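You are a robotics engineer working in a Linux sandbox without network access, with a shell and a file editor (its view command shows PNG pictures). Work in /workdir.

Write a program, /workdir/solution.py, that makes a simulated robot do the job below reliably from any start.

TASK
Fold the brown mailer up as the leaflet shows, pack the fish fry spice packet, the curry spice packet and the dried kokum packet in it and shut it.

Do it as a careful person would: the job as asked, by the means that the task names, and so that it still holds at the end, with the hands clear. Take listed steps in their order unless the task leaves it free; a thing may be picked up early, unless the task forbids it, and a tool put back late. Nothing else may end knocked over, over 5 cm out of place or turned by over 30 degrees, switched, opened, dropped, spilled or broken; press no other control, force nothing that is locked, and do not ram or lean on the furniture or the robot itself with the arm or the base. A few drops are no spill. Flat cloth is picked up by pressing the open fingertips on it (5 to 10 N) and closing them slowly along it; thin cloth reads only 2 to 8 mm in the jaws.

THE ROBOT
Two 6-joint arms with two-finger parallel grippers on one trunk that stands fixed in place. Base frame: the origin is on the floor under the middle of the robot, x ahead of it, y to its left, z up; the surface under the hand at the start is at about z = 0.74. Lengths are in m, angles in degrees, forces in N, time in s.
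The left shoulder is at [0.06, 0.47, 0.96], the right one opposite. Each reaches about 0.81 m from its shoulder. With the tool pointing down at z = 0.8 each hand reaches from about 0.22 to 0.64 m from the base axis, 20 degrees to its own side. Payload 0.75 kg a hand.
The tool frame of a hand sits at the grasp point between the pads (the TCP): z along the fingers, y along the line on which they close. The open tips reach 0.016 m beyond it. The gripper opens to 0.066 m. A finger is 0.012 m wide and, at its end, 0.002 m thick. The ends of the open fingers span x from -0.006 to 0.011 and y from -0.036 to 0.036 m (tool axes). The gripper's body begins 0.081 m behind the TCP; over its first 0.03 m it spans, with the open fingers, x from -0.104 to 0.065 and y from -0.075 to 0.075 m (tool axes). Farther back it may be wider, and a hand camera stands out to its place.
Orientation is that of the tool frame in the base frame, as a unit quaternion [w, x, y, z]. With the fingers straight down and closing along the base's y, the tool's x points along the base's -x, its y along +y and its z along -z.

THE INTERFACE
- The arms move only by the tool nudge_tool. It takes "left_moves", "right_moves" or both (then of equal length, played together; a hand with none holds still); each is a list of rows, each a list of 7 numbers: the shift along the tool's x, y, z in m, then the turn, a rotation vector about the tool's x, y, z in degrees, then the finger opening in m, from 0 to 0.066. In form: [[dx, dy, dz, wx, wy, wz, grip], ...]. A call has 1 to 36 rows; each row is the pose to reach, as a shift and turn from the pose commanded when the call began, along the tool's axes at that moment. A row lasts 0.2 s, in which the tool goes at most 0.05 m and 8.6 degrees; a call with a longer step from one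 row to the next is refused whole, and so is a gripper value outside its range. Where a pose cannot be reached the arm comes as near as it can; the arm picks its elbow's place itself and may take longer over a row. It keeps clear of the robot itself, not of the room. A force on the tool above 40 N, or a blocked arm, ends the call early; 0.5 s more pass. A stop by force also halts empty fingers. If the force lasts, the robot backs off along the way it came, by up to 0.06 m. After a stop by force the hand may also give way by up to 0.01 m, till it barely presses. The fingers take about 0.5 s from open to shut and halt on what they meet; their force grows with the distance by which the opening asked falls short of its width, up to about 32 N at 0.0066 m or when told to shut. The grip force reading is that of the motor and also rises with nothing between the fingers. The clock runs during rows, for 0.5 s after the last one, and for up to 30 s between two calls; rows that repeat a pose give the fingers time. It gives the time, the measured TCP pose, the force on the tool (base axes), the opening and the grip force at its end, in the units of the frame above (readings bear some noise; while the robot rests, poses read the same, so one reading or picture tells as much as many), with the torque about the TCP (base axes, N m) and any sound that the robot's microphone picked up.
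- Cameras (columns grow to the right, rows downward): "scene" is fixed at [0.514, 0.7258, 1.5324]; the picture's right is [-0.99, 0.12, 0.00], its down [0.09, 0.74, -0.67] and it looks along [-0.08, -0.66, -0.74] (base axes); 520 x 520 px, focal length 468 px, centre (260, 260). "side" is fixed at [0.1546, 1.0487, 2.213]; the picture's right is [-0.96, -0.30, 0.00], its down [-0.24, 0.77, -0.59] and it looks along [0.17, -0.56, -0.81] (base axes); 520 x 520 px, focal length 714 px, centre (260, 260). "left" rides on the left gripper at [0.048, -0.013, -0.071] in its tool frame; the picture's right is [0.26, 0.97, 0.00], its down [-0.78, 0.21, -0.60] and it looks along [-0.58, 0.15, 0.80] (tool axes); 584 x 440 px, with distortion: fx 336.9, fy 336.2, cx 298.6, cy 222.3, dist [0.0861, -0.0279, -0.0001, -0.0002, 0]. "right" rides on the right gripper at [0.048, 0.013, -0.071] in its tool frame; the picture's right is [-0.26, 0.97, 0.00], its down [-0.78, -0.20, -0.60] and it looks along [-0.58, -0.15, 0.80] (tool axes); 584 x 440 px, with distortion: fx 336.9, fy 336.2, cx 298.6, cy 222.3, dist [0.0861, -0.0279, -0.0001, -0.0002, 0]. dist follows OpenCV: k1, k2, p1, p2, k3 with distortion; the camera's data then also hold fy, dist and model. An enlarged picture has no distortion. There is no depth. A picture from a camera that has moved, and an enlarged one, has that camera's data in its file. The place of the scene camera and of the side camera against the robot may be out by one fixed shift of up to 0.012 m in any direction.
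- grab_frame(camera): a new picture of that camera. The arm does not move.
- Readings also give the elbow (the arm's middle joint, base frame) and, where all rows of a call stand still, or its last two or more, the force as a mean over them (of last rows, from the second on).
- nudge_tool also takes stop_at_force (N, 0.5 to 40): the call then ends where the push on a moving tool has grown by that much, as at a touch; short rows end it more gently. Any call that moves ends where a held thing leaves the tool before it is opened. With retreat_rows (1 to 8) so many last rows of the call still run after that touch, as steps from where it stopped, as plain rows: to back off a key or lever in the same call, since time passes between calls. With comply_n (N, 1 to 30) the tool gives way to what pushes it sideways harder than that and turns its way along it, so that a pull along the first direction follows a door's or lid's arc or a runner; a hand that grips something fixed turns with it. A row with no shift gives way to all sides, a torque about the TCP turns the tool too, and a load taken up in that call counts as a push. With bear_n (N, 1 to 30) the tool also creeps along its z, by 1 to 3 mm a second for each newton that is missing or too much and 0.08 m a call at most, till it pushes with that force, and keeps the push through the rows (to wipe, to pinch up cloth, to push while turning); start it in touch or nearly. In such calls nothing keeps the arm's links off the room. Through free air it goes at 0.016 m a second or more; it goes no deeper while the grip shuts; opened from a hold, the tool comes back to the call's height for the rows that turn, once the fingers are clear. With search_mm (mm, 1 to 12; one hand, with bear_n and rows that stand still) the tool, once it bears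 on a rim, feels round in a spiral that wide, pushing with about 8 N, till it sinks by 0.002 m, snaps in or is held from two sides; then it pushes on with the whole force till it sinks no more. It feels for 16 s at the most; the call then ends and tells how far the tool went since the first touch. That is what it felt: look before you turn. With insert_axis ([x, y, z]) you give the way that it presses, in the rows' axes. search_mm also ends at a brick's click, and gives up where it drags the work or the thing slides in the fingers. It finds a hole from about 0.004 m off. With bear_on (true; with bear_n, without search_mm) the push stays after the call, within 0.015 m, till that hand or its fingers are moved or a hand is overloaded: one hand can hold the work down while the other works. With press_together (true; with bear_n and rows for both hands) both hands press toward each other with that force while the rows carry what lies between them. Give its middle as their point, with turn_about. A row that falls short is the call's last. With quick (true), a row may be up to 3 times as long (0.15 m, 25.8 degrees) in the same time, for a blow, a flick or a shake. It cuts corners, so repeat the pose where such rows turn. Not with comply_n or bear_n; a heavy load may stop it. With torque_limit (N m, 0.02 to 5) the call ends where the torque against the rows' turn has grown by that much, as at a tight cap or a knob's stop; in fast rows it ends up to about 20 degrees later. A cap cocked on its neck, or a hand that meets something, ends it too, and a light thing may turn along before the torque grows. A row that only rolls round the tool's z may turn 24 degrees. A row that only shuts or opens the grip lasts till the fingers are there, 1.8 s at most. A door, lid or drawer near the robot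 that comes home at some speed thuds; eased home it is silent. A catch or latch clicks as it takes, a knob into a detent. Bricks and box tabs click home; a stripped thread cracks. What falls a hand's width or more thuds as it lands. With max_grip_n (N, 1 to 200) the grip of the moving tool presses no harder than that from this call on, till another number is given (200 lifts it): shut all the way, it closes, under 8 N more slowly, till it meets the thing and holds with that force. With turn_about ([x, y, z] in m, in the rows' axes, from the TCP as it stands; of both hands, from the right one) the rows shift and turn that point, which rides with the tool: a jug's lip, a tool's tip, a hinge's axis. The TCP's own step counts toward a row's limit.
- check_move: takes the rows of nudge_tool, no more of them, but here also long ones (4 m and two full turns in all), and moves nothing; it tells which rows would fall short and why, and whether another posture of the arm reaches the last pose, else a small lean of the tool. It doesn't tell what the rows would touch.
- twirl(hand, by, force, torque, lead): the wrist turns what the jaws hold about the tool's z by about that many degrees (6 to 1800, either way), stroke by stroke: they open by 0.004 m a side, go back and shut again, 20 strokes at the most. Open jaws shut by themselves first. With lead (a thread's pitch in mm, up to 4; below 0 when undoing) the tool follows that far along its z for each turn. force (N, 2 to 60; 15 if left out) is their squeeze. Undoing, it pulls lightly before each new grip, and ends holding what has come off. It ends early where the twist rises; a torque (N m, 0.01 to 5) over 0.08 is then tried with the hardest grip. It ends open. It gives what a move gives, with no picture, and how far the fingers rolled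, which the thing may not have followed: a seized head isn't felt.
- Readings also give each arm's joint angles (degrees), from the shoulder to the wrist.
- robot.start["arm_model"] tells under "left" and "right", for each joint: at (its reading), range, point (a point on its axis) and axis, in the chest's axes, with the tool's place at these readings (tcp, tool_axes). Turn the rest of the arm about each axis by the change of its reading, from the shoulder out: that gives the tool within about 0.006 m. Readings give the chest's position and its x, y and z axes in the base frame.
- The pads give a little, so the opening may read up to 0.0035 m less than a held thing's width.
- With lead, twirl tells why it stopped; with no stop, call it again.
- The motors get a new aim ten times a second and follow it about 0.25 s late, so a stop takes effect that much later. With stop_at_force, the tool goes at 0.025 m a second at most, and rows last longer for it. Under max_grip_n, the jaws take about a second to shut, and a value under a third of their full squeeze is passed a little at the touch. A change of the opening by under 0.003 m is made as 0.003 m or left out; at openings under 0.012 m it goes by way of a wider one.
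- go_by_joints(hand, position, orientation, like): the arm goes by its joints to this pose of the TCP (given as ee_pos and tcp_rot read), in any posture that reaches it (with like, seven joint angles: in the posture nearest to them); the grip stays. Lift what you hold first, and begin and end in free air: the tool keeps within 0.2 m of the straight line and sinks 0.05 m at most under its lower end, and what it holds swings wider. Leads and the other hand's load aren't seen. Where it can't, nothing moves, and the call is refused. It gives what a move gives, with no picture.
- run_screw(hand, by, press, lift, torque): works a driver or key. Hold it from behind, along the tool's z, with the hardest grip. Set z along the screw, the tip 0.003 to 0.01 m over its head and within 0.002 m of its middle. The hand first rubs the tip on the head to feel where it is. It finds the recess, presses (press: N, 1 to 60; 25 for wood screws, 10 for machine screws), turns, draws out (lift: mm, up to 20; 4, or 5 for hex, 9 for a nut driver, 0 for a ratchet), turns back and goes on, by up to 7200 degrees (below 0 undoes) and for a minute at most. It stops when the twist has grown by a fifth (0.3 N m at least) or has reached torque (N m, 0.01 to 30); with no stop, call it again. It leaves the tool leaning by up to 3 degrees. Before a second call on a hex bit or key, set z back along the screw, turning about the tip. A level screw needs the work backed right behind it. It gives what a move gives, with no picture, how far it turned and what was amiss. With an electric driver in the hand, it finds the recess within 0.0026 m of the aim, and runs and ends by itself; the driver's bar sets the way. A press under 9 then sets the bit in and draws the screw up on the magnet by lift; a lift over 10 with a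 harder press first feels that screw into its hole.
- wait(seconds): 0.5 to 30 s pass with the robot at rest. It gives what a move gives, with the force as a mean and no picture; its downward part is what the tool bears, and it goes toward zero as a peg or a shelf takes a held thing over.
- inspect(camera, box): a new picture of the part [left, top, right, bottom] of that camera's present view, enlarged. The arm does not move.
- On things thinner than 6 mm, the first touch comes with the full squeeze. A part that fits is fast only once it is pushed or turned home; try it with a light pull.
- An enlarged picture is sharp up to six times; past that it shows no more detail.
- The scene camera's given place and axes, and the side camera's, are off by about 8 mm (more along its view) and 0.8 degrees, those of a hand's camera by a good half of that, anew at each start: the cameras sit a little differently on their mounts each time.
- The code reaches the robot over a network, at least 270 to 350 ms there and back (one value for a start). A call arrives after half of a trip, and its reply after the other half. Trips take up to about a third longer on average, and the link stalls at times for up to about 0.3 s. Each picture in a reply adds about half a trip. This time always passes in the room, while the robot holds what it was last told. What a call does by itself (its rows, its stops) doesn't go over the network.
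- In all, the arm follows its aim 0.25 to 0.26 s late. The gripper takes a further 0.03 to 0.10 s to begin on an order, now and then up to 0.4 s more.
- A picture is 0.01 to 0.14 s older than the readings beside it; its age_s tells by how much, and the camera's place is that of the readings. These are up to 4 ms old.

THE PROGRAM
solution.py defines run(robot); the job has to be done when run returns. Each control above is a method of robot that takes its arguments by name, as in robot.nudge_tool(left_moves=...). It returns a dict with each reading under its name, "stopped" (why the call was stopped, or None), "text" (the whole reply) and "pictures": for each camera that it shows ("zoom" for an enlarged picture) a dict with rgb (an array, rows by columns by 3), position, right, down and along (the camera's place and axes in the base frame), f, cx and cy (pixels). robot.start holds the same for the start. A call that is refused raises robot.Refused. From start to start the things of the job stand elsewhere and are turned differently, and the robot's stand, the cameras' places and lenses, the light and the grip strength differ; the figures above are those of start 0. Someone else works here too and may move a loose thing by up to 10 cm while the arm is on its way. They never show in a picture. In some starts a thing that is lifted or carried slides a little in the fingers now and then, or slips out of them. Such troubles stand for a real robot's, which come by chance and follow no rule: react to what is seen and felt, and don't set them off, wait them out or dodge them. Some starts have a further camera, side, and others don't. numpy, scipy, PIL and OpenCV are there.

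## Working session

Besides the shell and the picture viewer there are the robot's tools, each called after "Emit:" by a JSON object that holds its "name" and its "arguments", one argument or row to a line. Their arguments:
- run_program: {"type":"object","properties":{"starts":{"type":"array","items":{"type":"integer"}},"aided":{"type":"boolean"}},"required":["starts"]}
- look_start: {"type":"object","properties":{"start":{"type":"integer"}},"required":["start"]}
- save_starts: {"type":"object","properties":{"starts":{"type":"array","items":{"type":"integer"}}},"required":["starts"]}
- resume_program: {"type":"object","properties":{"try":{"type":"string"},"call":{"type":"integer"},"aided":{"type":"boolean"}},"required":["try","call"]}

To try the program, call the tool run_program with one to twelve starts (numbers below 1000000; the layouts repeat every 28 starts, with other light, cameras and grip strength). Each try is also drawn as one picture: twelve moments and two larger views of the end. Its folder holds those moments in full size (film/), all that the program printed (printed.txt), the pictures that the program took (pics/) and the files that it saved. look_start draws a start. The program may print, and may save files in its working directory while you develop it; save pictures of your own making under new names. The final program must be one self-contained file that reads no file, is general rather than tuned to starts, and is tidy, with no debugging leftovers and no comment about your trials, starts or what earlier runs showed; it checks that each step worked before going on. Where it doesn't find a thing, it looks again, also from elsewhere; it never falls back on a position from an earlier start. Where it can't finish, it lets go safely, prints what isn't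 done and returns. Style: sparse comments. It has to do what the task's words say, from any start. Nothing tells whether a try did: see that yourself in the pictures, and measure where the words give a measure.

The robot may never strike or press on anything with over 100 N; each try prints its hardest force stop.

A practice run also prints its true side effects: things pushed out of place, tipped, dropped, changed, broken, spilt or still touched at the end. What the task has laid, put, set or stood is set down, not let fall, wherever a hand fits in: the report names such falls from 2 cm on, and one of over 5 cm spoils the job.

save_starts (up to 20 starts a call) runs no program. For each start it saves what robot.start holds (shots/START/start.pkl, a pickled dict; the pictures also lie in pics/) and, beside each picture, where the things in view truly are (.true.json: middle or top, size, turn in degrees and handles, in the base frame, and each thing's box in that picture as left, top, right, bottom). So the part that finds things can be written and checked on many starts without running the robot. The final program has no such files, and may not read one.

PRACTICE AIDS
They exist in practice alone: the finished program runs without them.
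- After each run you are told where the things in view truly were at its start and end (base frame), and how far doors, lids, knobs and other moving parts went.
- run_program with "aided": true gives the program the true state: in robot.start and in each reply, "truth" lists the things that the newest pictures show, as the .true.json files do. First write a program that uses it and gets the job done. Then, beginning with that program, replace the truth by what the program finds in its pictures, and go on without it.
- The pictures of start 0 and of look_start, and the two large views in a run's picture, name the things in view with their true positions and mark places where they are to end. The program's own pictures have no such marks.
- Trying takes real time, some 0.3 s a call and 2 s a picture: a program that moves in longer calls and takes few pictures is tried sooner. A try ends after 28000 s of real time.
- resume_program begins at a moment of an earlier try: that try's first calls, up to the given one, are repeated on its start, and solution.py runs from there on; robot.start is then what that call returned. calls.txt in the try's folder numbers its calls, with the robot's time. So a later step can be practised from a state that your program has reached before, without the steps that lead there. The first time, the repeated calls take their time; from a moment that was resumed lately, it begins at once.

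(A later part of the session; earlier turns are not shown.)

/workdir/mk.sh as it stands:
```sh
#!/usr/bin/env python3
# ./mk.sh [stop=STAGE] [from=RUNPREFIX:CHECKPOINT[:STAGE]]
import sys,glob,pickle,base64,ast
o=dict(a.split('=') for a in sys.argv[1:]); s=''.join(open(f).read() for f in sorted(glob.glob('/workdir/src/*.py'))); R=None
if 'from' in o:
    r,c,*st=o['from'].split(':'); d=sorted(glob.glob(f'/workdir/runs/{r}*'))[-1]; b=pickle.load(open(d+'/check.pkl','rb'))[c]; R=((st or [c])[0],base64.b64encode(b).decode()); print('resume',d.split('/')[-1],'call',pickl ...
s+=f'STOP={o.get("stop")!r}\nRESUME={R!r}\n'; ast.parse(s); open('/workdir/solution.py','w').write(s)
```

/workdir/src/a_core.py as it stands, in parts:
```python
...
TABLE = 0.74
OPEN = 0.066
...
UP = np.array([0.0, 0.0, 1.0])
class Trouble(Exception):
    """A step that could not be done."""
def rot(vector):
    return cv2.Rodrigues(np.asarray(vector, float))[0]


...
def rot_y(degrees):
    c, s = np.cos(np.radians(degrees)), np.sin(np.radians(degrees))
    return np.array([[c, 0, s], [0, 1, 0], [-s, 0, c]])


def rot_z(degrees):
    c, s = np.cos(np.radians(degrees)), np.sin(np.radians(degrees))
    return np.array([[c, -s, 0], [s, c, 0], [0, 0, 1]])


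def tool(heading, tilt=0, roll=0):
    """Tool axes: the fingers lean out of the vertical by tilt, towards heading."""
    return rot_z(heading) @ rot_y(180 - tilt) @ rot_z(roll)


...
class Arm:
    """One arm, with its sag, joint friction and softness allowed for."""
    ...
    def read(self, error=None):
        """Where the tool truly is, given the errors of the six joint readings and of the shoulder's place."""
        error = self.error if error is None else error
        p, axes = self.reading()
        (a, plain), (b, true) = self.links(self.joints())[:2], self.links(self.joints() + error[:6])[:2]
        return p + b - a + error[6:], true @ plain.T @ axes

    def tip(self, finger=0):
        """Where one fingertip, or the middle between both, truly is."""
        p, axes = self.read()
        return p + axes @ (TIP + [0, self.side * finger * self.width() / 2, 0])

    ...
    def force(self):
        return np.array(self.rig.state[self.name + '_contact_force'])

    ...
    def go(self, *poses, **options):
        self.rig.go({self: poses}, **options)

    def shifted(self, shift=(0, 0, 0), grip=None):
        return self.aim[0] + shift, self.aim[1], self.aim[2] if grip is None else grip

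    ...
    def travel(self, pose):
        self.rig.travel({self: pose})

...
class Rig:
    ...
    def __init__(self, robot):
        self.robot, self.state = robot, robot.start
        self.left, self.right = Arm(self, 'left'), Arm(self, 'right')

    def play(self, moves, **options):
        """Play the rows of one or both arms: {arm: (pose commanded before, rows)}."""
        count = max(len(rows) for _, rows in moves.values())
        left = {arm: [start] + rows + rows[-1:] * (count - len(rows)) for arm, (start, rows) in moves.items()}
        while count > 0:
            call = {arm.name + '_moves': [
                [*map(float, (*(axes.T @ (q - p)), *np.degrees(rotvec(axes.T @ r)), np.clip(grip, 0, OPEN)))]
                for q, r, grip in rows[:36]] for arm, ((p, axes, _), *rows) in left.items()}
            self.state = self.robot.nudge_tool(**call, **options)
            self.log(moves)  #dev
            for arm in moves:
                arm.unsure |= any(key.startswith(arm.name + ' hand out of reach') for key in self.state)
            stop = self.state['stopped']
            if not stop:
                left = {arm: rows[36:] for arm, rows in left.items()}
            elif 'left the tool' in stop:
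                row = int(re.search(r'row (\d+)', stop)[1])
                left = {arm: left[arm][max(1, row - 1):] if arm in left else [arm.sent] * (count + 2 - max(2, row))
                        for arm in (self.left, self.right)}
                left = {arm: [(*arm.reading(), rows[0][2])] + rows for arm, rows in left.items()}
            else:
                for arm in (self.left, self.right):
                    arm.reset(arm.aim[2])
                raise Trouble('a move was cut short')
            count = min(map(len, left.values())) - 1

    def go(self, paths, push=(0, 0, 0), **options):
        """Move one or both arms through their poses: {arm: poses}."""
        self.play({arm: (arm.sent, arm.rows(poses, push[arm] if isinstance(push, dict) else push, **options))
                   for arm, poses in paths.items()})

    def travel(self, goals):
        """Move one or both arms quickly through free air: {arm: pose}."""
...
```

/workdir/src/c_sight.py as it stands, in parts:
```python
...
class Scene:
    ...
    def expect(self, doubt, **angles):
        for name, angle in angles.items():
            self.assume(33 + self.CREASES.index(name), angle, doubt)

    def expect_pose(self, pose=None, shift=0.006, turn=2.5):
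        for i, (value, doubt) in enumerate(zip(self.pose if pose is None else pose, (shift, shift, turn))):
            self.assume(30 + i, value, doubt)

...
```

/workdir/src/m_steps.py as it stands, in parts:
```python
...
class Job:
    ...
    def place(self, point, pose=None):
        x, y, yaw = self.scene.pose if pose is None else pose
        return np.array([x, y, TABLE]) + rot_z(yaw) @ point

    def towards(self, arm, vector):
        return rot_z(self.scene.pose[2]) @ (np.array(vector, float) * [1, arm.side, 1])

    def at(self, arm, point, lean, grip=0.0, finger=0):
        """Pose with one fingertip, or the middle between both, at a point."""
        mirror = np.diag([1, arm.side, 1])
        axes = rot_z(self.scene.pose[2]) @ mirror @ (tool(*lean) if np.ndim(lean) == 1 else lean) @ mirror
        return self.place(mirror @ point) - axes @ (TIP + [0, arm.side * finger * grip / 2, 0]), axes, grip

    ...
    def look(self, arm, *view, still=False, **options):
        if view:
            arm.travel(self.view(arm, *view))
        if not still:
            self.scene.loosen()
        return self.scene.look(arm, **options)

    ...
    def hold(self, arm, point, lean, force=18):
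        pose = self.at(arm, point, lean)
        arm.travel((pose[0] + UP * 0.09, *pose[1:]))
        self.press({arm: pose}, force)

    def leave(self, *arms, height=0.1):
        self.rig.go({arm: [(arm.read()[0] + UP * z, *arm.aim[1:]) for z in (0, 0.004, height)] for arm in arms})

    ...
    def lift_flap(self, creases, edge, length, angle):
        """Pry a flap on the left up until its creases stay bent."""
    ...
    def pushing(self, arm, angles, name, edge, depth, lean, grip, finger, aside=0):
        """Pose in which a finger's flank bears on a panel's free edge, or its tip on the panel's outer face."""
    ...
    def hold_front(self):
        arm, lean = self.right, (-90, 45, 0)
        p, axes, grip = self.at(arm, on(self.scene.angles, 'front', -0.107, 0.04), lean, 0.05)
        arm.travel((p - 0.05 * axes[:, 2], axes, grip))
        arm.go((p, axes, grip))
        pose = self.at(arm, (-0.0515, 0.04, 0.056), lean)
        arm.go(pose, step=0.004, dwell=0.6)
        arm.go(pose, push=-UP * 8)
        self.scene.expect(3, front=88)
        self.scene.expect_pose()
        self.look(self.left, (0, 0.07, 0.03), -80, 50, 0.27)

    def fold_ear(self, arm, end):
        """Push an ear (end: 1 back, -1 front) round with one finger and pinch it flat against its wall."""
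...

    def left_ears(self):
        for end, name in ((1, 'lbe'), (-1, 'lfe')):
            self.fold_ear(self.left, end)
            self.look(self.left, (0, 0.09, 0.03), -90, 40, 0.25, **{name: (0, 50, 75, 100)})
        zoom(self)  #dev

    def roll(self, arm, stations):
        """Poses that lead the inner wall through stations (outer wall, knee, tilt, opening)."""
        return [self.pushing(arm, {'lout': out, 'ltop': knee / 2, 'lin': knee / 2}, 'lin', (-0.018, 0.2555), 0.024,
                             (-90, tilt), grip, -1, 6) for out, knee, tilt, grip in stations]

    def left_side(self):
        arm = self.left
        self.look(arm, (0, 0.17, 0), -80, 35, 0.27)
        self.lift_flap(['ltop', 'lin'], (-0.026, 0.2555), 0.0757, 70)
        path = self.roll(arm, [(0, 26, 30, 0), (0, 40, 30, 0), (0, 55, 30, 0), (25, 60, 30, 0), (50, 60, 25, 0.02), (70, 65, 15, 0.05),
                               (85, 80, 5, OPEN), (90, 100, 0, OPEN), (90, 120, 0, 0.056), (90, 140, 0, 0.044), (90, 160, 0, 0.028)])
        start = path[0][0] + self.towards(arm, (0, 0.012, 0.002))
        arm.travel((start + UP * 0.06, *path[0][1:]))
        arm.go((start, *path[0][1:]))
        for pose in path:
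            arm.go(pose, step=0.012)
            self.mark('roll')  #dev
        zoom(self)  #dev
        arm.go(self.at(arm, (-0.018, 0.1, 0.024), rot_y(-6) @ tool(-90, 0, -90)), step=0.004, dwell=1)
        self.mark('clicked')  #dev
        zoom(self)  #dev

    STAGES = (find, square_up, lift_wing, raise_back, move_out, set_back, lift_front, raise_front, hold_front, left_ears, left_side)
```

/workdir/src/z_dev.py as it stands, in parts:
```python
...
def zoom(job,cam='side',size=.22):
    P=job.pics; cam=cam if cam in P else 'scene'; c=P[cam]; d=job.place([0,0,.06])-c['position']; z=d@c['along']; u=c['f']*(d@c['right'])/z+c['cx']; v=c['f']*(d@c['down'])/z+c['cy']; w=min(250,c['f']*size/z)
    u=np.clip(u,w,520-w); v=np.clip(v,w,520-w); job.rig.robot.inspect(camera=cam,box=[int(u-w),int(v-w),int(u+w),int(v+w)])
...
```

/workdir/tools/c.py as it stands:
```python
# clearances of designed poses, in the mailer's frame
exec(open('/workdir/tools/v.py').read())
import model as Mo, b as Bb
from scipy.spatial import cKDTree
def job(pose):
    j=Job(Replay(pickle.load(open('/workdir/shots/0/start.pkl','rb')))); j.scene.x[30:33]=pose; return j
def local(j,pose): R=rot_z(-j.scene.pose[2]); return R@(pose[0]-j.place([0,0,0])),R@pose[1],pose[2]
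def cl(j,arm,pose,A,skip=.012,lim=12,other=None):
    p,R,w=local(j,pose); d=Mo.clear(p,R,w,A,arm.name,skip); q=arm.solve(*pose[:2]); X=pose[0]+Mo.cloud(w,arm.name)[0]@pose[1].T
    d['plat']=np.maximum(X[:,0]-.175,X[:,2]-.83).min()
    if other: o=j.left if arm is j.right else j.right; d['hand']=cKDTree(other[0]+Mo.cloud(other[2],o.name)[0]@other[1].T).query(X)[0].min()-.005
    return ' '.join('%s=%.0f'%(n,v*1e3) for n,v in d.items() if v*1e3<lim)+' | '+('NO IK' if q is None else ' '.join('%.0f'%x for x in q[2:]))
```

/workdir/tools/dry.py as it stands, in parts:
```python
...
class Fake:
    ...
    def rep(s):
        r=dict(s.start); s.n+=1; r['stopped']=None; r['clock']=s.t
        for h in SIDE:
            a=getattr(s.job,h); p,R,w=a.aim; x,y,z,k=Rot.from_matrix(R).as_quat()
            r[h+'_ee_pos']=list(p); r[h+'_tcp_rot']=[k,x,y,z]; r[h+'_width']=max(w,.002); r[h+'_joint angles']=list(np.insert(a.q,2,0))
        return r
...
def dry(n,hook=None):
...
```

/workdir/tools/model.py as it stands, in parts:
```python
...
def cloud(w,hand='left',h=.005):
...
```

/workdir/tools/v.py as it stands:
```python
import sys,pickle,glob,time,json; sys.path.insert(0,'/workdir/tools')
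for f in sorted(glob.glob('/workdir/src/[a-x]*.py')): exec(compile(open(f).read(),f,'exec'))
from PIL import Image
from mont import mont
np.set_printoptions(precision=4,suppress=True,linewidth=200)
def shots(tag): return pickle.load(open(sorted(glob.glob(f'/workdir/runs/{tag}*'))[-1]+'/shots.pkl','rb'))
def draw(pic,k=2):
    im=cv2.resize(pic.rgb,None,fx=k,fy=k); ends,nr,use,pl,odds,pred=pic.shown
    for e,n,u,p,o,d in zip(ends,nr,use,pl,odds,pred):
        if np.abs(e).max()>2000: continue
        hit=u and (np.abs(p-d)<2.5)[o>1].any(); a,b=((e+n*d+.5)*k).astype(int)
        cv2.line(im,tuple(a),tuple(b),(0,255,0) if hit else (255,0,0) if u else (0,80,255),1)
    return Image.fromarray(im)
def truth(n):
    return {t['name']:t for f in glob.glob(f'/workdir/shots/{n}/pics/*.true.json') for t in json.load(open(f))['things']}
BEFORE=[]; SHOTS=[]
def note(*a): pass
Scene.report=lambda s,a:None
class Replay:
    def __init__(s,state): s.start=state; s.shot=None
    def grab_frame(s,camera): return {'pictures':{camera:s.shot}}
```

```bash
cd /workdir && rm src/x_exp.py && python3 - <<'E'
s=open('src/m_steps.py').read()
i=s.index("    def left_ears(self):")
s=s[:i]+'''    def left_ears(self):
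        for end, name in ((1, 'lbe'), (-1, 'lfe')):
            self.fold_ear(self.left, end)
            self.look(self.left, (0, 0.09, 0.03), -90, 40, 0.25, **{name: (0, 50, 75, 100)})

    def rolling(self, arm, stations, depth=0.024):
        """Poses that lead an inner wall through stations (outer wall, knee, tilt, opening)."""
        return [self.pushing(arm, {'lout': out, 'ltop': knee / 4, 'lin': knee * 3 / 4}, 'lin', (-0.018, 0.2555), depth,
                             (-90, tilt), grip, -1, 6) for out, knee, tilt, grip in stations]

    def astride(self, arm, y, z, grip=0.0, finger=0):
        return self.at(arm, (-0.018, y, z), rot_y(-6) @ tool(-90, 0, -90), grip, finger)

    def roll_over(self, arm, *stations):
        """Roll a side wall over its ears and pinch it shut."""
        path = self.rolling(arm, [*stations, (70, 65, 15, 0.05), (85, 80, 5, OPEN), (90, 100, 0, OPEN),
                                  (90, 120, 0, 0.056), (90, 140, 0, 0.044), (90, 160, 0, 0.028)])
        start = path[0][0] + self.towards(arm, (0, 0.012, 0.002))
        arm.travel((start + UP * 0.06, *path[0][1:]))
        arm.go((start, *path[0][1:]))
        arm.go(*path, step=0.012)
        self.mark('rolled')  #dev
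        arm.go(self.astride(arm, 0.1, 0.024), step=0.004, dwell=0.6)
        self.mark('pinched %.1f' % (arm.width() * 1e3))  #dev

    def fork(self, arm, upper, lower, height):
        """Pose with one fingertip on a side wall's top and the other against its inner wall."""
        across = np.array([0.042, upper - lower, 0.022])
        width = np.linalg.norm(across)
        y = across / width
        z = rot(y * np.radians(24)) @ np.cross(y, [0, -1, 0])
        z /= np.linalg.norm(z)
        return self.at(arm, (0.034, upper, height), np.column_stack([np.cross(y, z), y, z]), width, 1)

    def latch(self, arm):
        """Press a rolled wall's top down and its inner wall home, until the tab clicks."""
        def push(outward, down):
            return self.towards(arm, (0, outward, -down))

        def m(t):  #dev
            R = rot_z(-self.scene.pose[2]); o = self.place([0, 0, 0])  #dev
            self.mark('%s up %s low %s F %s' % (t, (R @ (arm.tip(1) - o) * 1e3).round(1), (R @ (arm.tip(-1) - o) * 1e3).round(1), arm.force().round()))  #dev
        for upper in (0.1, 0.103, 0.098):
            m('start')  #dev
            self.rig.clicks = 0
            raised = [self.astride(arm, 0.089, 0.026, 0.02, -1), self.astride(arm, 0.09, 0.06, 0.05, -1)]
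            hover = self.fork(arm, upper, 0.087, 0.089)
            arm.go(*raised, step=0.012)
            arm.go(hover, push=push(1.5, 0), step=0.012, dwell=0.2)
            m('hover')  #dev
            arm.go(self.fork(arm, upper, 0.087, 0.079), push=push(4, 14), step=0.002, dwell=0.2)
            m('pressed')  #dev
            arm.go(self.fork(arm, upper - 0.001, 0.094, 0.077), push=push(5, 19), step=0.001, dwell=0.4)
            m('closed %d' % self.rig.clicks)  #dev
            arm.go(hover, step=0.004)
            if self.rig.clicks:
                name = arm.name[0]
                self.scene.expect(0.5, **{name + 'out': 90, name + 'top': 82, name + 'in': 97.5, name + 'fe': 89.5, name + 'be': 89.5})
                self.scene.expect(1, front=89, back=88.5)
                return
            arm.go(*raised[::-1], step=0.012)
            arm.go(self.astride(arm, 0.1, 0.024), step=0.004, dwell=0.6)
        raise Trouble(f'the {arm.name} side wall does not latch')

    def left_side(self):
        arm = self.left
        self.look(arm, (0, 0.17, 0), -80, 35, 0.27)
        self.lift_flap(['ltop', 'lin'], (-0.026, 0.2555), 0.0757, 70)
        self.roll_over(arm, (0, 26, 30, 0), (0, 40, 30, 0), (0, 55, 30, 0), (25, 60, 30, 0), (50, 60, 25, 0.02))

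    def left_latch(self):
        self.latch(self.left)
        self.left.go(self.left.shifted(UP * 0.04))
        self.right.go(self.right.shifted(grip=0.03))
        self.right.go(self.right.shifted(-0.09 * self.right.aim[1][:, 2]))

    def take_wall(self):
        """Take the mailer by its finished left wall."""
        arm = self.left
        self.look(arm, (0, 0, 0.03), -70, 35, 0.3)
        arm.travel(self.astride(arm, 0.1, 0.11, 0.036))
        arm.go(self.astride(arm, 0.1, 0.04, 0.036), step=0.015)
        arm.go(self.astride(arm, 0.1, 0.04), dwell=0.4)
        self.mark('wall held %.1f' % (arm.width() * 1e3))  #dev
        if not 0.005 < arm.width() < 0.013:
            raise Trouble('the left wall is not in the grip')
        self.held = arm.read()[0] - arm.aim[0]
        self.carry(self.scene.pose)

    def carry(self, goal, tip=0):
        """Move the mailer by its left wall to goal, and stand it there or tip it on its left edge."""
        arm, start, edge = self.left, self.scene.pose, np.array([0, 0.1045, 0])
        turn = rot([-np.radians(tip), 0, 0])
        point = edge + turn @ ([-0.018, 0.1, 0.04] - edge) + UP * self.held[2]
        path = []
        for pose in np.linspace(start, goal, 4)[1:]:
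            self.scene.expect_pose(pose)
            path.append(self.at(arm, point, turn @ rot_y(-6) @ tool(-90, 0, -90)))
        if tip or np.any(goal != start):
            arm.go(*[(p + UP * 0.002, *rest) for p, *rest in path], step=0.015, turn=3, dwell=0.2)
        if not tip:
            arm.go(path[-1], push=-UP * 8, step=0.002)
        self.mark('carried')  #dev

    def right_ears(self):
        arm = self.right
        self.carry(np.array([0.36, 0.25, -4]))
        self.look(arm, (0, 0.09, 0.03), -70, 55, 0.25)
        for end, name in ((1, 'rbe'), (-1, 'rfe')):
            self.fold_ear(arm, end)
            self.look(arm, (0, 0.09, 0.03), -90, 55, 0.25, **{name: (0, 50, 75, 100)})

    def raise_right(self):
        """Tip the mailer so that a finger gets under its right flap, and bend that up."""
        arm = self.right

        def under(y, z):
            return self.at(arm, (-0.018, y, z), tool(-90, 42, -90))

        self.carry(self.scene.pose, 12)
        arm.travel(under(0.28, 0.08))
        arm.go(under(0.265, 0.024), under(0.232, 0.022), under(0.228, 0.046), step=0.012)
        self.mark('under')  #dev
        self.carry(self.scene.pose)
        path = self.rolling(arm, [(30, 14, 42, 0), (45, 25, 42, 0), (60, 45, 42, 0)], 0.03)
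        arm.go(*path, step=0.012, dwell=0.6)
        self.mark('raised')  #dev
        arm.go(*path[1::-1], under(0.27, 0.08), step=0.02)
        self.scene.expect(8, rtop=2, rin=15)
        self.look(arm, (0, 0.14, 0.04), -40, 50, 0.28, rout=(0, 30))

    def right_side(self):
        arm = self.right
        arm.travel((np.array([0.3, -0.22, 0.95]), tool(45), OPEN))
        self.carry(np.array([0.33, 0.095, 2]))
        self.look(arm, (0, 0.1, 0.04), -40, 45, 0.28)
        now = self.scene.angles
        self.roll_over(arm, (now['rout'], now['rtop'] + now['rin'], 30, 0), (45, 45, 28, 0), (55, 58, 22, 0.02))

    def right_latch(self):
        self.latch(self.right)
        self.left.go(self.left.shifted(grip=0.036))
        self.leave(self.left, self.right, height=0.09)
        zoom(self)  #dev

    STAGES = (find, square_up, lift_wing, raise_back, move_out, set_back, lift_front, raise_front, hold_front, left_ears,
              left_side, left_latch, take_wall, right_ears, raise_right, right_side, right_latch)
'''
s=s.replace("'front', -0.107, 0.04)","'front', -0.107, 0.065)").replace("(-0.0515, 0.04, 0.056)","(-0.0515, 0.065, 0.056)")
open('src/m_steps.py','w').write(s)
s=open('src/a_core.py').read()
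s=s.replace("""        self.left, self.right = Arm(self, 'left'), Arm(self, 'right')
""","""        self.left, self.right = Arm(self, 'left'), Arm(self, 'right')
        self.clicks = 0
""").replace("""            self.log(moves)  #dev
""","""            self.log(moves)  #dev
            self.clicks += 'click' in self.state.get('heard', '')
""")
open('src/a_core.py','w').write(s)
s=open('tools/dry.py').read()
s=s.replace("r['clock']=s.t","r['clock']=s.t; r['heard']='click'").replace("max(w,.002)","max(w,.008)")
open('tools/dry.py','w').write(s)
E
./mk.sh && python3 tools/dry.py 23; python3 -c "
import pickle
for c in pickle.load(open('/workdir/runs/053_start23/log.pkl','rb')):
    if c and 'heard' in c: print(repr(c['heard']))"; grep LEAN /tmp/dry/log.txt | sort | uniq -c | sort -k4 -n | tail -5
```

```text
23 160 calls 366 s  24x LEAN right 5.5 -31.0 [0.4  0.18 0.75] {('right_latch', 1100, 'r', 'hands'): -10, ('right_latch', 1101, 'l', 'hands'): -9, ('right_latch', 1102, 'l', 'hands'): -11, ('right_latch', 1102, 'r', 'hands'): -11}
'click'
      2 LEAN right 3.5 43.0 [0.33 0.2  0.75]
      1 LEAN right 4.0 -27.0 [0.4  0.18 0.75]
      1 LEAN right 4.0 44.0 [0.33 0.2  0.75]
      2 LEAN right 4.5 45.0 [0.33 0.2  0.75]
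      2 LEAN right 5.5 -31.0 [0.4  0.18 0.75]
```

```bash
cd /workdir && cat > /tmp/t.py <<'E'
exec(open('/workdir/tools/c.py').read())
j=job((0.33,0.095,2)); a,r=j.left,j.right
A=dict(back=88,front=89,lid=-32,lbe=90,lfe=90,lout=90,ltop=82,lin=98,rbe=90,rfe=90,rout=90,rtop=50,rin=115)
P=j.fork(r,0.1,0.087,0.079)
for X,z,al in((-0.018,0.04,6),(0.02,0.04,0),(0.02,0.05,-10),(0.02,0.058,-15),(-0.018,0.058,6)):
    H=j.at(a,(X,0.1,z),rot_y(-al)@tool(-90,0,-90),0.009)
    Xr=P[0]+Mo.cloud(P[2],'right')[0]@P[1].T; Xl=H[0]+Mo.cloud(H[2],'left')[0]@H[1].T; d,i=cKDTree(Xl).query(Xr); k=d.argmin()
    print(X,z,al,cl(j,r,P,A,other=H,lim=20),'||',cl(j,a,H,A),Mo.cloud(P[2],'right')[0][k].round(3),Mo.cloud(H[2],'left')[0][i[k]].round(3))
print(local(j,P))
E
python3 /tmp/t.py
```

```text
-0.018 0.04 6 front=16 back=18 lid=18 rfe=12 rbe=17 rout=14 rtop=10 rin=5 rwing=19 hand=-2 | 31 -27 97 -2 || lfe=4 lbe=11 lout=0 ltop=2 lin=-0 | 118 -8 38 58 [-0.06   0.022 -0.126] [ 0.    -0.075 -0.107]
0.02 0.04 0 front=16 back=18 lid=18 rfe=12 rbe=17 rout=14 rtop=10 rin=5 rwing=19 hand=-4 | 31 -27 97 -2 || lid=-1 tuck=-0 lbe=4 lout=0 ltop=3 lin=-0 lwing=3 | 109 0 46 45 [-0.108  0.022 -0.108] [ 0.025 -0.04  -0.081]
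0.02 0.05 -10 front=16 back=18 lid=18 rfe=12 rbe=17 rout=14 rtop=10 rin=5 rwing=19 hand=-3 | 31 -27 97 -2 || back=9 lid=-1 tuck=0 lbe=4 lout=0 ltop=2 lin=-0 lwing=-1 | 102 8 58 37 [-0.089 -0.022 -0.09 ] [ 0.005 -0.075 -0.081]
0.02 0.058 -15 front=16 back=18 lid=18 rfe=12 rbe=17 rout=14 rtop=10 rin=5 rwing=19 hand=-3 | 31 -27 97 -2 || back=10 lid=1 tuck=-1 lbe=4 lout=0 ltop=2 lin=-0 lwing=5 | 98 11 64 35 [-0.103  0.022 -0.14 ] [ 0.065 -0.031 -0.08 ]
-0.018 0.058 6 front=16 back=18 lid=18 rfe=12 rbe=17 rout=14 rtop=10 rin=5 rwing=19 hand=-4 | 31 -27 97 -2 || lfe=4 lout=0 ltop=1 lin=-0 | 118 -7 41 58 [-0.06   0.012 -0.14 ] [-0.005 -0.075 -0.107]
(array([ 0.0089, -0.0848,  0.0811]), array([[-0.4027, -0.8543,  0.3286],
       [-0.881 ,  0.2644, -0.3923],
       [ 0.2482, -0.4475, -0.8592]]), np.float64(0.04916299421312742))
```

```bash
cd /workdir && python3 - <<'E'
s=open('src/m_steps.py').read()
s=s.replace("np.radians(24)) @ np.cross","np.radians(19)) @ np.cross").replace("push(4, 14)","push(3.5, 14)").replace("push(5, 19)","push(4.5, 19)")
s=s.replace("""        self.carry(np.array([0.33, 0.095, 2]))
""","""        self.carry(np.array([0.33, 0.095, 2]))
        self.left.go(self.left.shifted(grip=0.036))
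        self.leave(self.left, height=0.07)
        self.look(self.left, (0, -0.04, 0.04), -80, 40, 0.3)
        self.hold(self.left, (-0.01, 0.091, 0.071), (-90, 55, 0), 12)
""").replace("""        self.left.go(self.left.shifted(grip=0.036))
        self.leave(self.left, self.right, height=0.09)""","""        self.leave(self.left, self.right, height=0.07)""")
open('src/m_steps.py','w').write(s)
E
./mk.sh; cat > /tmp/t.py <<'E'
exec(open('/workdir/tools/c.py').read())
j=job((0.33,0.095,2)); a,r=j.left,j.right
A=dict(back=88,front=89,lid=-32,lbe=90,lfe=90,lout=90,ltop=82,lin=98,rbe=90,rfe=90,rout=90,rtop=78,rin=102)
H=j.at(a,(-0.01,0.091,0.074),(-90,55,0))
for P in j.fork(r,0.1,0.087,0.079),j.fork(r,0.099,0.0905,0.077):
    print(cl(j,r,P,A,other=H,lim=40),'||',cl(j,a,H,A,skip=0))
j=job((0.39,0.25,-6)); a,r=j.left,j.right
A=dict(back=81,front=89,lid=-32,lbe=90,lfe=90,lout=90,ltop=78,lin=102)
H=j.at(r,(-0.0515,0.065,0.056),(-90,45,0))
for P in j.fork(a,0.1,0.087,0.079),j.fork(a,0.099,0.0905,0.077):
    print(cl(j,a,P,A,other=H,lim=40))
E
python3 /tmp/t.py; python3 tools/dry.py 23
```

```text
front=15 back=20 lid=19 rfe=11 rbe=17 rout=13 rtop=8 rin=6 rwing=20 | 46 -27 86 1 || lfe=10 lout=1 ltop=-1 lin=-1 | 137 99 48 -154
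front=14 back=19 lid=18 rfe=7 rbe=15 rout=9 rtop=4 rin=2 rwing=20 | 47 -29 85 -3 || lfe=10 lout=1 ltop=-1 lin=-1 | 137 99 48 -154
front=15 back=27 lid=27 lfe=11 lbe=19 lout=13 ltop=8 lin=6 lwing=27 hand=20 | 125 -47 38 -3
front=14 back=26 lid=26 lfe=7 lbe=17 lout=9 ltop=4 lin=2 lwing=27 hand=23 | 126 -51 37 -4
23 165 calls 375 s  21x LEAN right 5.5 -31.0 [0.4  0.18 0.75] {('left_latch', 1032, 'l', 'hands'): 0, ('left_latch', 1033, 'r', 'hands'): -4}
```

```bash
cd /workdir && sed -i 's/(-0.01, 0.091, 0.071), (-90, 55, 0), 12)/(-0.01, 0.091, 0.072), (-75, 55, 0), 12)/; s/self.left.go(self.left.shifted(UP \* 0.04))/self.left.go(self.left.shifted(UP * 0.02), self.left.shifted(self.towards(self.left, (0, 0.04, 0.04))))/' src/m_steps.py && ./mk.sh from=032:hold_front
```

```text
resume 032_start23 call 111
```

Emit:
{"name": "resume_program", "arguments": {
  "try": "032_start23",
  "call": 111,
  "aided": true
}}

```text
start 23: the program ran to its end; ended at 316 s after 53 calls; force stops 0; side effects: spice mailer front is still touched; spice mailer left side is still touched; spice mailer left inner is still touched; picture: runs/054_start23/film.png
truly, at the start (base frame, m): brown mailer middle [0.397, 0.313, 0.741], turned -111.0 degrees; fish fry spice packet middle [0.327, -0.259, 0.752], turned 6.0 degrees; brown mailer inside top [0.4, 0.312, 0.743], turned -111.0 degrees; curry spice packet middle [0.322, -0.164, 0.752], turned -1.0 degrees; dried kokum packet middle [0.317, -0.069, 0.752], turned 5.0 degrees; narrow parcel tray middle [0.322, -0.164, 0.745], turned 3.0 degrees; brown mailer right front ear middle [0.272, 0.23, 0.741], turned to -0.0 degrees (shut 90.0, open 0.0); brown mailer right outer wall middle [0.347, 0.183, 0.741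], turned to -0.0 degrees (shut 90.0, open 0.0); brown mailer right inner wall middle [0.319, 0.109, 0.741], turned to 0.0 degrees (shut 90.0, open 0.0); brown mailer front wall middle [0.315, 0.345, 0.741], turned to -0.0 degrees (shut 90.0, open 0.0); brown mailer right wall top middle [0.332, 0.145, 0.741], turned to 0.0 degrees (shut 90.0, open 0.0); brown mailer right back ear middle [0.434, 0.168, 0.741], turned to 0.0 degrees (shut 90.0, open 0.0); brown mailer back wall middle [0.479, 0.282, 0.741], turned to -0.0 degrees (shut 90.0, open 0.0); brown mailer left front ear middle [0.359, 0.459, 0.741], turned to -0.0 degrees (shut 90.0, open 0.0); brown mailer right lid wing middle [0.516, 0.141, 0.741], turned to 0.0 degrees (shut 90.0, open 0.0); brown mailer left outer wall middle [0.446, 0.444, 0.741], turned to -0.0 degrees (shut 90.0, open 0.0)
truly, at the end (base frame, m): brown mailer middle [0.393, 0.245, 0.741], turned -96.0 degrees; fish fry spice packet middle [0.324, -0.266, 0.752], turned 5.0 degrees; brown mailer inside top [0.397, 0.245, 0.743], turned -96.0 degrees; curry spice packet middle [0.32, -0.171, 0.752], turned -2.0 degrees; dried kokum packet middle [0.316, -0.076, 0.752], turned 4.0 degrees; brown mailer left inner wall middle [0.403, 0.342, 0.782], turned to 113.8 degrees (shut 90.0, open 0.0); brown mailer left outer wall middle [0.403, 0.348, 0.778], turned to 90.1 degrees (shut 90.0, open 0.0); brown mailer left front ear middle [0.374, 0.348, 0.777], turned to 89.6 degrees (shut 90.0, open 0.0); brown mailer left wall top middle [0.403, 0.345, 0.816], turned to 66.1 degrees (shut 90.0, open 0.0); brown mailer left back ear middle [0.437, 0.341, 0.78], turned to 89.7 degrees (shut 90.0, open 0.0); brown mailer right front ear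 middle [0.328, 0.128, 0.776], turned to -3.4 degrees (shut 90.0, open 0.0); brown mailer front wall middle [0.341, 0.25, 0.778], turned to 89.2 degrees (shut 90.0, open 0.0); brown mailer right outer wall middle [0.379, 0.106, 0.742], turned to 0.2 degrees (shut 90.0, open 0.0); brown mailer back wall middle [0.45, 0.239, 0.778], turned to 81.3 degrees (shut 90.0, open 0.0); brown mailer left lid wing middle [0.5, 0.354, 0.85], turned to -3.1 degrees (shut 90.0, open 0.0); brown mailer right back ear middle [0.444, 0.118, 0.775], turned to -17.9 degrees (shut 90.0, open 0.0)
truly, parts that move: brown mailer right front ear turns from 90 (shut) to 0 (open) degrees: -0 at the start, -15.5 to 0.2 on the way, -3.4 at the end; brown mailer right outer wall turns from 90 (shut) to 0 (open) degrees: -0 at the start, -0 to 2.4 on the way, 0.2 at the end; brown mailer right inner wall turns from 90 (shut) to 0 (open) degrees: 0 at the start, -0.9 to 0.1 on the way, -0.3 at the end; brown mailer front wall turns from 90 (shut) to 0 (open) degrees: -0 at the start, -0 to 140 on the way, 89.2 at the end; brown mailer right wall top turns from 90 (shut) to 0 (open) degrees: 0 at the start, 0 to 0.9 on the way, 0.6 at the end; brown mailer right back ear turns from 90 (shut) to 0 (open) degrees: 0 at the start, -18 to 0 on the way, -17.9 at the end; brown mailer back wall turns from 90 (shut) to 0 (open) degrees: -0 at the start, -0 to 87.5 on the way, 81.3 at the end; brown mailer left front ear turns from 90 (shut) to 0 (open) degrees: -0 at the start, -12.5 to 172 on the way, 89.6 at the end
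FAILED Trouble('the left side wall does not latch')
```

```bash
cd /workdir && ./nt | sed 's/lwing=[^ ]* //; s/lid=[^ ]* //'
```

```text
== 054_start23
111 205s >> hold_front
117 look l 134 4 0 .3 front=89(90) back=78(78) lbe=-18 rfe=-3(-4) rbe=-19(-18) rwing=-10(-10)
117 213s >> left_ears
119 ear round | 396 241 0 -8/0 back=77 front=90 lbe=127 rbe=-18 rfe=-4
120 ear pinched | 396 241 -1 -9/0 back=88 front=90 lbe=172 rbe=-18 rfe=-4
121 ear free | 396 241 0 -8/0 front=90 lbe=95 rbe=-18 rfe=-4
123 look l 97/100/100/103 2 0 .2 front=92(90) back=83(83) tuck=-3? lbe=97(95) rfe=-8(-4) rbe=-19(-18) rwing=-9(-10)
125 ear round | 397 240 0 -9/0 back=82 front=90 lbe=95 lfe=129 rbe=-18 rfe=-4
126 ear pinched | 398 239 0 -10/0 back=81 front=90 lbe=95 lfe=172 rbe=-18 rfe=-4
127 ear free | 398 239 0 -10/0 back=81 front=90 lbe=95 lfe=93 rbe=-18 rfe=-3
129 look l 80/97/89/91 3 0 1.0 front=93(90) back=81(81) tuck=-4? lfe=49(93)? lbe=96(95) rfe=-7(-3) rbe=-17(-18) rwing=-8(-10)
129 239s >> left_side
131 look l 116 4 -2 .8 front=90(90) back=81(81) tuck=-4? lfe=52(93) lbe=95 rfe=-4(-3) rbe=-18(-18) rwing=-8(-10)
136 pried -7.2/.2 .1/.1 52.8/68.2 | 398 239 0 -10/0 front=91 lbe=95 lfe=93 lin=58 lout=3 ltop=15 rbe=-18 rfe=-3
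139 look l 52/54 4 -1 .9 front=89(90) back=81(81) tuck=-4? lfe=52(93)? lbe=97 ltop=3(2)? lin=24(26)? rfe=-4(-3)? rbe=-18(-18)? rwing=-8(-10)
142 rolled | 398 239 -1 -10/0 back=81 front=90 lbe=90 lfe=93 lin=134 lout=90 ltop=19 rbe=-18 rfe=-3
143 pinched 8.3 | 398 239 -1 -10/0 back=81 front=90 lbe=90 lfe=90 lin=120 lout=90 ltop=60 rbe=-18 rfe=-3
143 268s >> left_latch
143 start up [-16.2 104.8 33.5] low [-16.2 96.5 33.5] F [-9. 4. 26.] | 398 239 -1 -10/0 back=81 front=90 lbe=90 lfe=90 lin=120 lout=90 ltop=60 rbe=-18 rfe=-3
145 hover up [31.1 96.2 88.5] low [-10.3 83.6 67.] F [-1. -5. 1.] | 398 240 -1 -10/0 back=81 front=90 lbe=89 lfe=90 lin=104 lout=87 ltop=35 rfe=-3
146 pressed up [29.5 98.8 78.6] low [-11.8 85.9 57.] F [-6. -6. 18.] | 398 240 -1 -10/0 back=81 front=90 lbe=89 lfe=90 lin=106 lout=89 ltop=57 rfe=-3
147 closed 0 up [30. 96.8 76.9] low [-13.3 88.5 53.5] F [-5. -10. 22.] | 398 240 -1 -10/0 back=81 front=90 lbe=89 lfe=89 lin=98 lout=89 ltop=74 rfe=-3
150 start up [-18.6 105.9 27.1] low [-18.5 97.6 27.1] F [-5. 1. 11.] | 397 241 -1 -9/0 back=81 front=90 lbe=90 lfe=90 lin=119 lout=90 ltop=61 rbe=-18 rfe=-3
152 hover up [31.8 100.7 88.5] low [-10.4 84.8 66.5] F [-1. -3. 3.] | 397 241 -1 -9/0 back=81 front=90 lbe=89 lfe=90 lin=96 lout=87 ltop=44 rfe=-3
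153 pressed up [30. 102.6 78.] low [-12.2 86.6 55.9] F [-4. -5. 16.] | 397 241 -1 -9/0 back=81 front=89 lbe=89 lfe=90 lin=90 lout=89 ltop=74 rfe=-3
154 closed 0 up [30.8 99.8 76.5] low [-11.3 88.2 53.8] F [-2. -9. 21.] | 397 241 -1 -9/0 back=81 front=89 lbe=89 lfe=89 lin=88 lout=89 ltop=81 rfe=-3
157 start up [-18.7 106.5 26.1] low [-18.7 98.2 26.2] F [-2. 1. 11.] | 397 241 -1 -8/0 back=81 front=90 lbe=90 lfe=90 lin=114 lout=90 ltop=66 rbe=-18 rfe=-3
159 hover up [32.5 96.3 89.3] low [-10.8 84.9 66.7] F [-1. -4. 1.] | 397 241 -1 -8/0 back=81 front=90 lbe=89 lfe=89 lin=93 lout=87 ltop=48 rfe=-3
160 pressed up [30.2 99.4 77.] low [-13.6 87.7 54.5] F [-2. -5. 12.] | 397 241 -1 -8/0 back=82 front=89 lbe=89 lfe=89 lin=93 lout=89 ltop=75 rfe=-3
161 closed 0 up [22.6 97.4 62.7] low [-20.4 94.3 42.4] F [-1. -7. .] | 392 245 0 -5/0 back=81 front=89 lbe=90 lfe=90 lin=111 lout=90 ltop=69 rfe=-3
FAILED Trouble('the left side wall does not latch') [('left_latch', 1031), ('latch', 1022)]
```

```bash
cd /workdir && python3 - <<'E'
s=open('src/m_steps.py').read()
i=s.index("        for upper in (0.1, 0.103, 0.098):"); k=s.index("            arm.go(hover, step=0.004)")
s=s[:i]+'''        for upper in (0.101, 0.104, 0.099):
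            m('start')  #dev
            self.rig.clicks = 0
            raised = [self.astride(arm, 0.089, 0.026, 0.02, -1), self.astride(arm, 0.09, 0.06, 0.05, -1)]
            hover = self.fork(arm, upper, 0.087, 0.089)
            arm.go(*raised, step=0.012)
            arm.go(hover, push=push(2, 0), step=0.012)
            m('hover')  #dev
            arm.go(self.fork(arm, upper, 0.087, 0.081), push=push(4, 6), step=0.002)
            m('landed')  #dev
            for lower in (0.092, 0.095, 0.098):
                arm.go(self.fork(arm, 0.1, lower, 0.0795), push=push(5, 7), step=0.001, turn=2)
                m('closed')  #dev
                arm.go(self.fork(arm, 0.1, lower, 0.077), push=push(6, 18), step=0.0006, dwell=0.2)
                m('pressed %d' % self.rig.clicks)  #dev
                if self.rig.clicks or arm.tip(1)[2] < TABLE + 0.07:
                    break
'''+s[k:]
open('src/m_steps.py','w').write(s)
E
./mk.sh from=054:left_latch stop=take_wall
```

```text
resume 054_start23 call 143
```

Emit:
{"name": "resume_program", "arguments": {
  "try": "054_start23",
  "call": 143,
  "aided": true
}}

```text
start 23: the program ran to its end; ended at 291 s after 13 calls; force stops 0; side effects: none; picture: runs/055_start23/film.png
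truly, at the start (base frame, m): brown mailer middle [0.397, 0.313, 0.741], turned -111.0 degrees; fish fry spice packet middle [0.327, -0.259, 0.752], turned 6.0 degrees; brown mailer inside top [0.4, 0.312, 0.743], turned -111.0 degrees; curry spice packet middle [0.322, -0.164, 0.752], turned -1.0 degrees; dried kokum packet middle [0.317, -0.069, 0.752], turned 5.0 degrees; narrow parcel tray middle [0.322, -0.164, 0.745], turned 3.0 degrees; brown mailer right front ear middle [0.272, 0.23, 0.741], turned to -0.0 degrees (shut 90.0, open 0.0); brown mailer right outer wall middle [0.347, 0.183, 0.741], turned to -0.0 degrees (shut 90.0, open 0.0); brown mailer right inner wall middle [0.319, 0.109, 0.741], turned to 0.0 degrees (shut 90.0, open 0.0); brown mailer front wall middle [0.315, 0.345, 0.741], turned to -0.0 degrees (shut 90.0, open 0.0); brown mailer right wall top middle [0.332, 0.145, 0.741], turned to 0.0 degrees (shut 90.0, open 0.0); brown mailer right back ear middle [0.434, 0.168, 0.741], turned to 0.0 degrees (shut 90.0, open 0.0); brown mailer back wall middle [0.479, 0.282, 0.741], turned to -0.0 degrees (shut 90.0, open 0.0); brown mailer left front ear middle [0.359, 0.459, 0.741], turned to -0.0 degrees (shut 90.0, open 0.0); brown mailer right lid wing middle [0.516, 0.141, 0.741], turned to 0.0 degrees (shut 90.0, open 0.0); brown mailer left outer wall middle [0.446, 0.444, 0.741], turned to -0.0 degrees (shut 90.0, open 0.0)
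truly, at the end (base frame, m): brown mailer middle [0.394, 0.244, 0.741], turned -97.0 degrees; fish fry spice packet middle [0.324, -0.266, 0.752], turned 5.0 degrees; brown mailer inside top [0.398, 0.244, 0.743], turned -97.0 degrees; curry spice packet middle [0.32, -0.171, 0.752], turned -2.0 degrees; dried kokum packet middle [0.316, -0.076, 0.752], turned 4.0 degrees; brown mailer left wall top middle [0.406, 0.344, 0.815], turned to 80.7 degrees (shut 90.0, open 0.0); brown mailer left lid wing middle [0.489, 0.353, 0.854], turned to -3.2 degrees (shut 90.0, open 0.0); brown mailer right front ear middle [0.327, 0.128, 0.776], turned to -3.4 degrees (shut 90.0, open 0.0); brown mailer left inner wall middle [0.405, 0.34, 0.78], turned to 98.7 degrees (shut 90.0, open 0.0); brown mailer left outer wall middle [0.406, 0.347, 0.778], turned to 89.7 degrees (shut 90.0, open 0.0); brown mailer left back ear middle [0.435, 0.34, 0.777], turned to 89.5 degrees (shut 90.0, open 0.0); brown mailer left front ear middle [0.377, 0.347, 0.777], turned to 89.5 degrees (shut 90.0, open 0.0); brown mailer right lid wing middle [0.465, 0.117, 0.853], turned to -10.0 degrees (shut 90.0, open 0.0); brown mailer lid middle [0.475, 0.235, 0.856], turned to -32.1 degrees (shut 90.0, open 0.0); brown mailer right outer wall middle [0.378, 0.105, 0.742], turned to 0.3 degrees (shut 90.0, open 0.0); brown mailer right wall top middle [0.374, 0.065, 0.742], turned to 0.6 degrees (shut 90.0, open 0.0)
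truly, parts that move: brown mailer right front ear turns from 90 (shut) to 0 (open) degrees: -0 at the start, -3.5 to -0 on the way, -3.4 at the end; brown mailer right outer wall turns from 90 (shut) to 0 (open) degrees: -0 at the start, -0 to 0.5 on the way, 0.3 at the end; brown mailer right inner wall turns from 90 (shut) to 0 (open) degrees: 0 at the start, -0.3 to 0 on the way, -0.3 at the end; brown mailer front wall turns from 90 (shut) to 0 (open) degrees: -0 at the start, -0 to 90.6 on the way, 89.4 at the end; brown mailer right wall top turns from 90 (shut) to 0 (open) degrees: 0 at the start, 0 to 0.8 on the way, 0.6 at the end; brown mailer right back ear turns from 90 (shut) to 0 (open) degrees: 0 at the start, -18 to 0 on the way, -17.9 at the end; brown mailer back wall turns from 90 (shut) to 0 (open) degrees: -0 at the start, -0 to 88.2 on the way, 88.2 at the end; brown mailer left front ear turns from 90 (shut) to 0 (open) degrees: -0 at the start, -1.1 to 172 on the way, 89.5 at the end
```

```bash
cd /workdir && ./nt | sed 's/lwing=[^ ]* //; s/lid=[^ ]* //; s/rbe=.*//; s/rfe=.*//; s/lbe=.*lin/lin/'
```

```text
== 055_start23
143 268s >> left_latch
143 start up [-16.2 104.8 33.5] low [-16.2 96.5 33.5] F [-9. 4. 26.] | 398 239 -1 -10/0 back=81 front=90 lin=120 lout=90 ltop=60 
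145 hover up [31.1 98.4 88.2] low [-12.3 83.3 65.5] F [-3. -4. 3.] | 398 240 -1 -10/0 back=81 front=90 lin=107 lout=88 ltop=35 
146 landed up [30.2 102.6 80.3] low [-12.3 87.8 58.2] F [-6. -5. 11.] | 398 240 -1 -10/0 back=81 front=90 lin=122 lout=90 ltop=46 
147 closed up [30.8 100.3 79.2] low [-10.9 91. 57.2] F [-2. -8. 9.] | 398 240 -1 -10/0 back=81 front=90 lin=119 lout=90 ltop=60 
148 pressed 0 up [30.8 99.4 77.3] low [-11.2 90.7 55.1] F [-1. -8. 16.] | 398 240 -1 -10/0 back=81 front=90 lin=104 lout=90 ltop=76 
149 closed up [30.5 97.5 77.3] low [-11.6 91. 55.1] F [1. -11. 2.] | 398 240 -1 -9/0 back=81 front=90 lin=103 lout=90 ltop=77 
150 pressed 0 up [30.3 97. 76.3] low [-11.7 91. 53.9] F [-4. -10. 18.] | 398 240 -1 -9/0 back=81 front=90 lin=101 lout=90 ltop=80 
151 closed up [28.2 95.2 76.6] low [-14.1 92.1 54.7] F [1. -10. -.] | 397 241 0 -9/0 back=86 front=89 lin=100 lout=90 ltop=80 
152 pressed 1 up [28.1 95.3 73.4] low [-15.4 92.9 51.1] F [-1. -10. 14.] | 396 242 -1 -8/0 back=87 front=89 lin=99 lout=90 ltop=81 
156 291s >> take_wall
```

```bash
cd /workdir && ./lg | grep -v '^##' | cut -c1-170 | sed -n 3,12p;  ./lg 1 053 | grep -v '^##' | cut -c1-170 | tail -4; python3 -c "
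import pickle
for r in '053','055':
  for i,c in enumerate(pickle.load(open('/workdir/runs/%s_start23/log.pkl'%r,'rb'))):
    if c and 'heard' in c: print(i+1,repr(c['heard']),[(t['name'][13:],t['now']) for t in c['truth'] if 'now' in t])"
```

```text
146 274s l [420 324 823] [-4 2 -1] F [-6 -5 11] w50.2 | 398 240 -1 -10/0 back=81 front=90 lbe=90 lfe=90 lid=-32 lin=122 lout=90 ltop=46 lwing=-3 rfe=-3
147 276s l [420 324 821] [-3 0 0] F [-2 -8 9] w48.0 | 398 240 -1 -10/0 back=81 front=90 lbe=90 lfe=90 lid=-32 lin=119 lout=90 ltop=60 lwing=-3 rfe=-3
148 278s l [420 324 819] [-3 0 0] F [-1 -8 16] w48.3 | 398 240 -1 -10/0 back=81 front=90 lbe=90 lfe=90 lid=-32 lin=104 lout=90 ltop=76 lwing=-3 rfe=-3
149 279s l [419 323 819] [-4 -3 -2] F [1 -11 2] w48.0 | 398 240 -1 -9/0 back=81 front=90 lbe=90 lfe=90 lid=-32 lin=103 lout=90 ltop=77 lwing=-3 rfe=-3
150 281s l [419 323 818] [-4 -3 -1] F [-4 -10 18] w48.0 | 398 240 -1 -9/0 back=81 front=90 lbe=90 lfe=90 lid=-32 lin=101 lout=90 ltop=80 lwing=-3 rfe=-3
151 283s l [416 323 819] [-7 -4 -3] F [1 -10 0] w47.7 heard: click | 397 241 0 -9/0 back=86 front=89 lbe=90 lfe=90 lid=-32 lin=100 lout=90 ltop=80 lwing=-3 rfe=-3
152 285s l [415 324 815] [-7 -4 -4] F [-1 -10 14] w49.0 | 396 242 -1 -8/0 back=87 front=89 lbe=89 lfe=90 lid=-32 lin=99 lout=90 ltop=81 lwing=-3 rfe=-3
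153 287s l [423 322 833] [-1 -1 1] F [1 0 -2] w50.2 | 394 244 0 -7/0 back=88 front=89 lbe=90 lfe=90 lid=-32 lin=99 lout=90 ltop=81 lwing=-3 rfe=-3
154 288s l [428 363 873] [-2 1 1] F [3 -2 -2] w50.2 | 394 244 0 -7/0 back=88 front=89 lbe=90 lfe=90 lin=99 lout=90 ltop=81 lwing=-3 rbe=-18 rfe=-3
155 290s r [339 174 810] [0 1 0] F [0 2 -2] w30.4 | 394 244 -1 -7/0 back=88 front=89 lbe=90 lfe=90 lin=99 lout=90 ltop=81 lwing=-3 rbe=-18 rfe=-3
170 301s l [416 317 816] [-8 -11 -4] F [0 -6 1] w47.7 | 398 238 -1 -10/0 back=81 front=89 lbe=90 lfe=90 lin=110 lout=90 ltop=69 lwing=-3 rbe=-18 rfe=-3
171 302s l [416 317 816] [-8 -12 -4] F [0 -8 3] w48.0 | 398 238 -1 -10/0 back=81 front=89 lbe=90 lfe=90 lin=111 lout=90 ltop=69 lwing=-3 rbe=-18 rfe=-3
172 304s l [416 317 814] [-8 -12 -5] F [-1 -6 14] w48.6 heard: click | 398 238 -1 -10/0 back=81 front=89 lbe=90 lfe=90 lin=100 lout=90 ltop=80 lwing=-3 rbe=-18 rfe=-3
174 306s l [425 319 833] [0 0 1] F [0 1 -1] w50.6 | 398 238 0 -9/0 back=88 front=89 lbe=90 lfe=90 lid=-32 lin=98 lout=90 ltop=81 lwing=-3 rfe=-3
172 'click' [('left wall top', 80.1), ('left inner wall', 100.2), ('left outer wall', 89.7), ('left back ear', 89.6), ('right front ear', -3.4), ('left front ear', 89.5), ('front wall', 89.2), ('right outer wall', 0.2), ('back wall', 81.1), ('left lid wing', -2.7), ('right back ear', -17.9)]
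151 'click' [('left wall top', 80.0), ('left inner wall', 100.2), ('left outer wall', 89.7), ('left back ear', 89.5), ('left front ear', 89.5), ('right front ear', -3.4), ('front wall', 89.4), ('left lid wing', -3.2), ('back wall', 86.3), ('right outer wall', 0.3), ('lid', -32.1)]
```

```bash
cd /workdir && sed -i 's/push=push(6, 18), step=0.0006, dwell=0.2)/push=push(7, 25), step=0.0005, dwell=0.6)/; s/for lower in (0.092, 0.095, 0.098):/for lower in (0.092, 0.095):/' src/m_steps.py && ./mk.sh from=055:take_wall
```

```text
resume 055_start23 call 156
```

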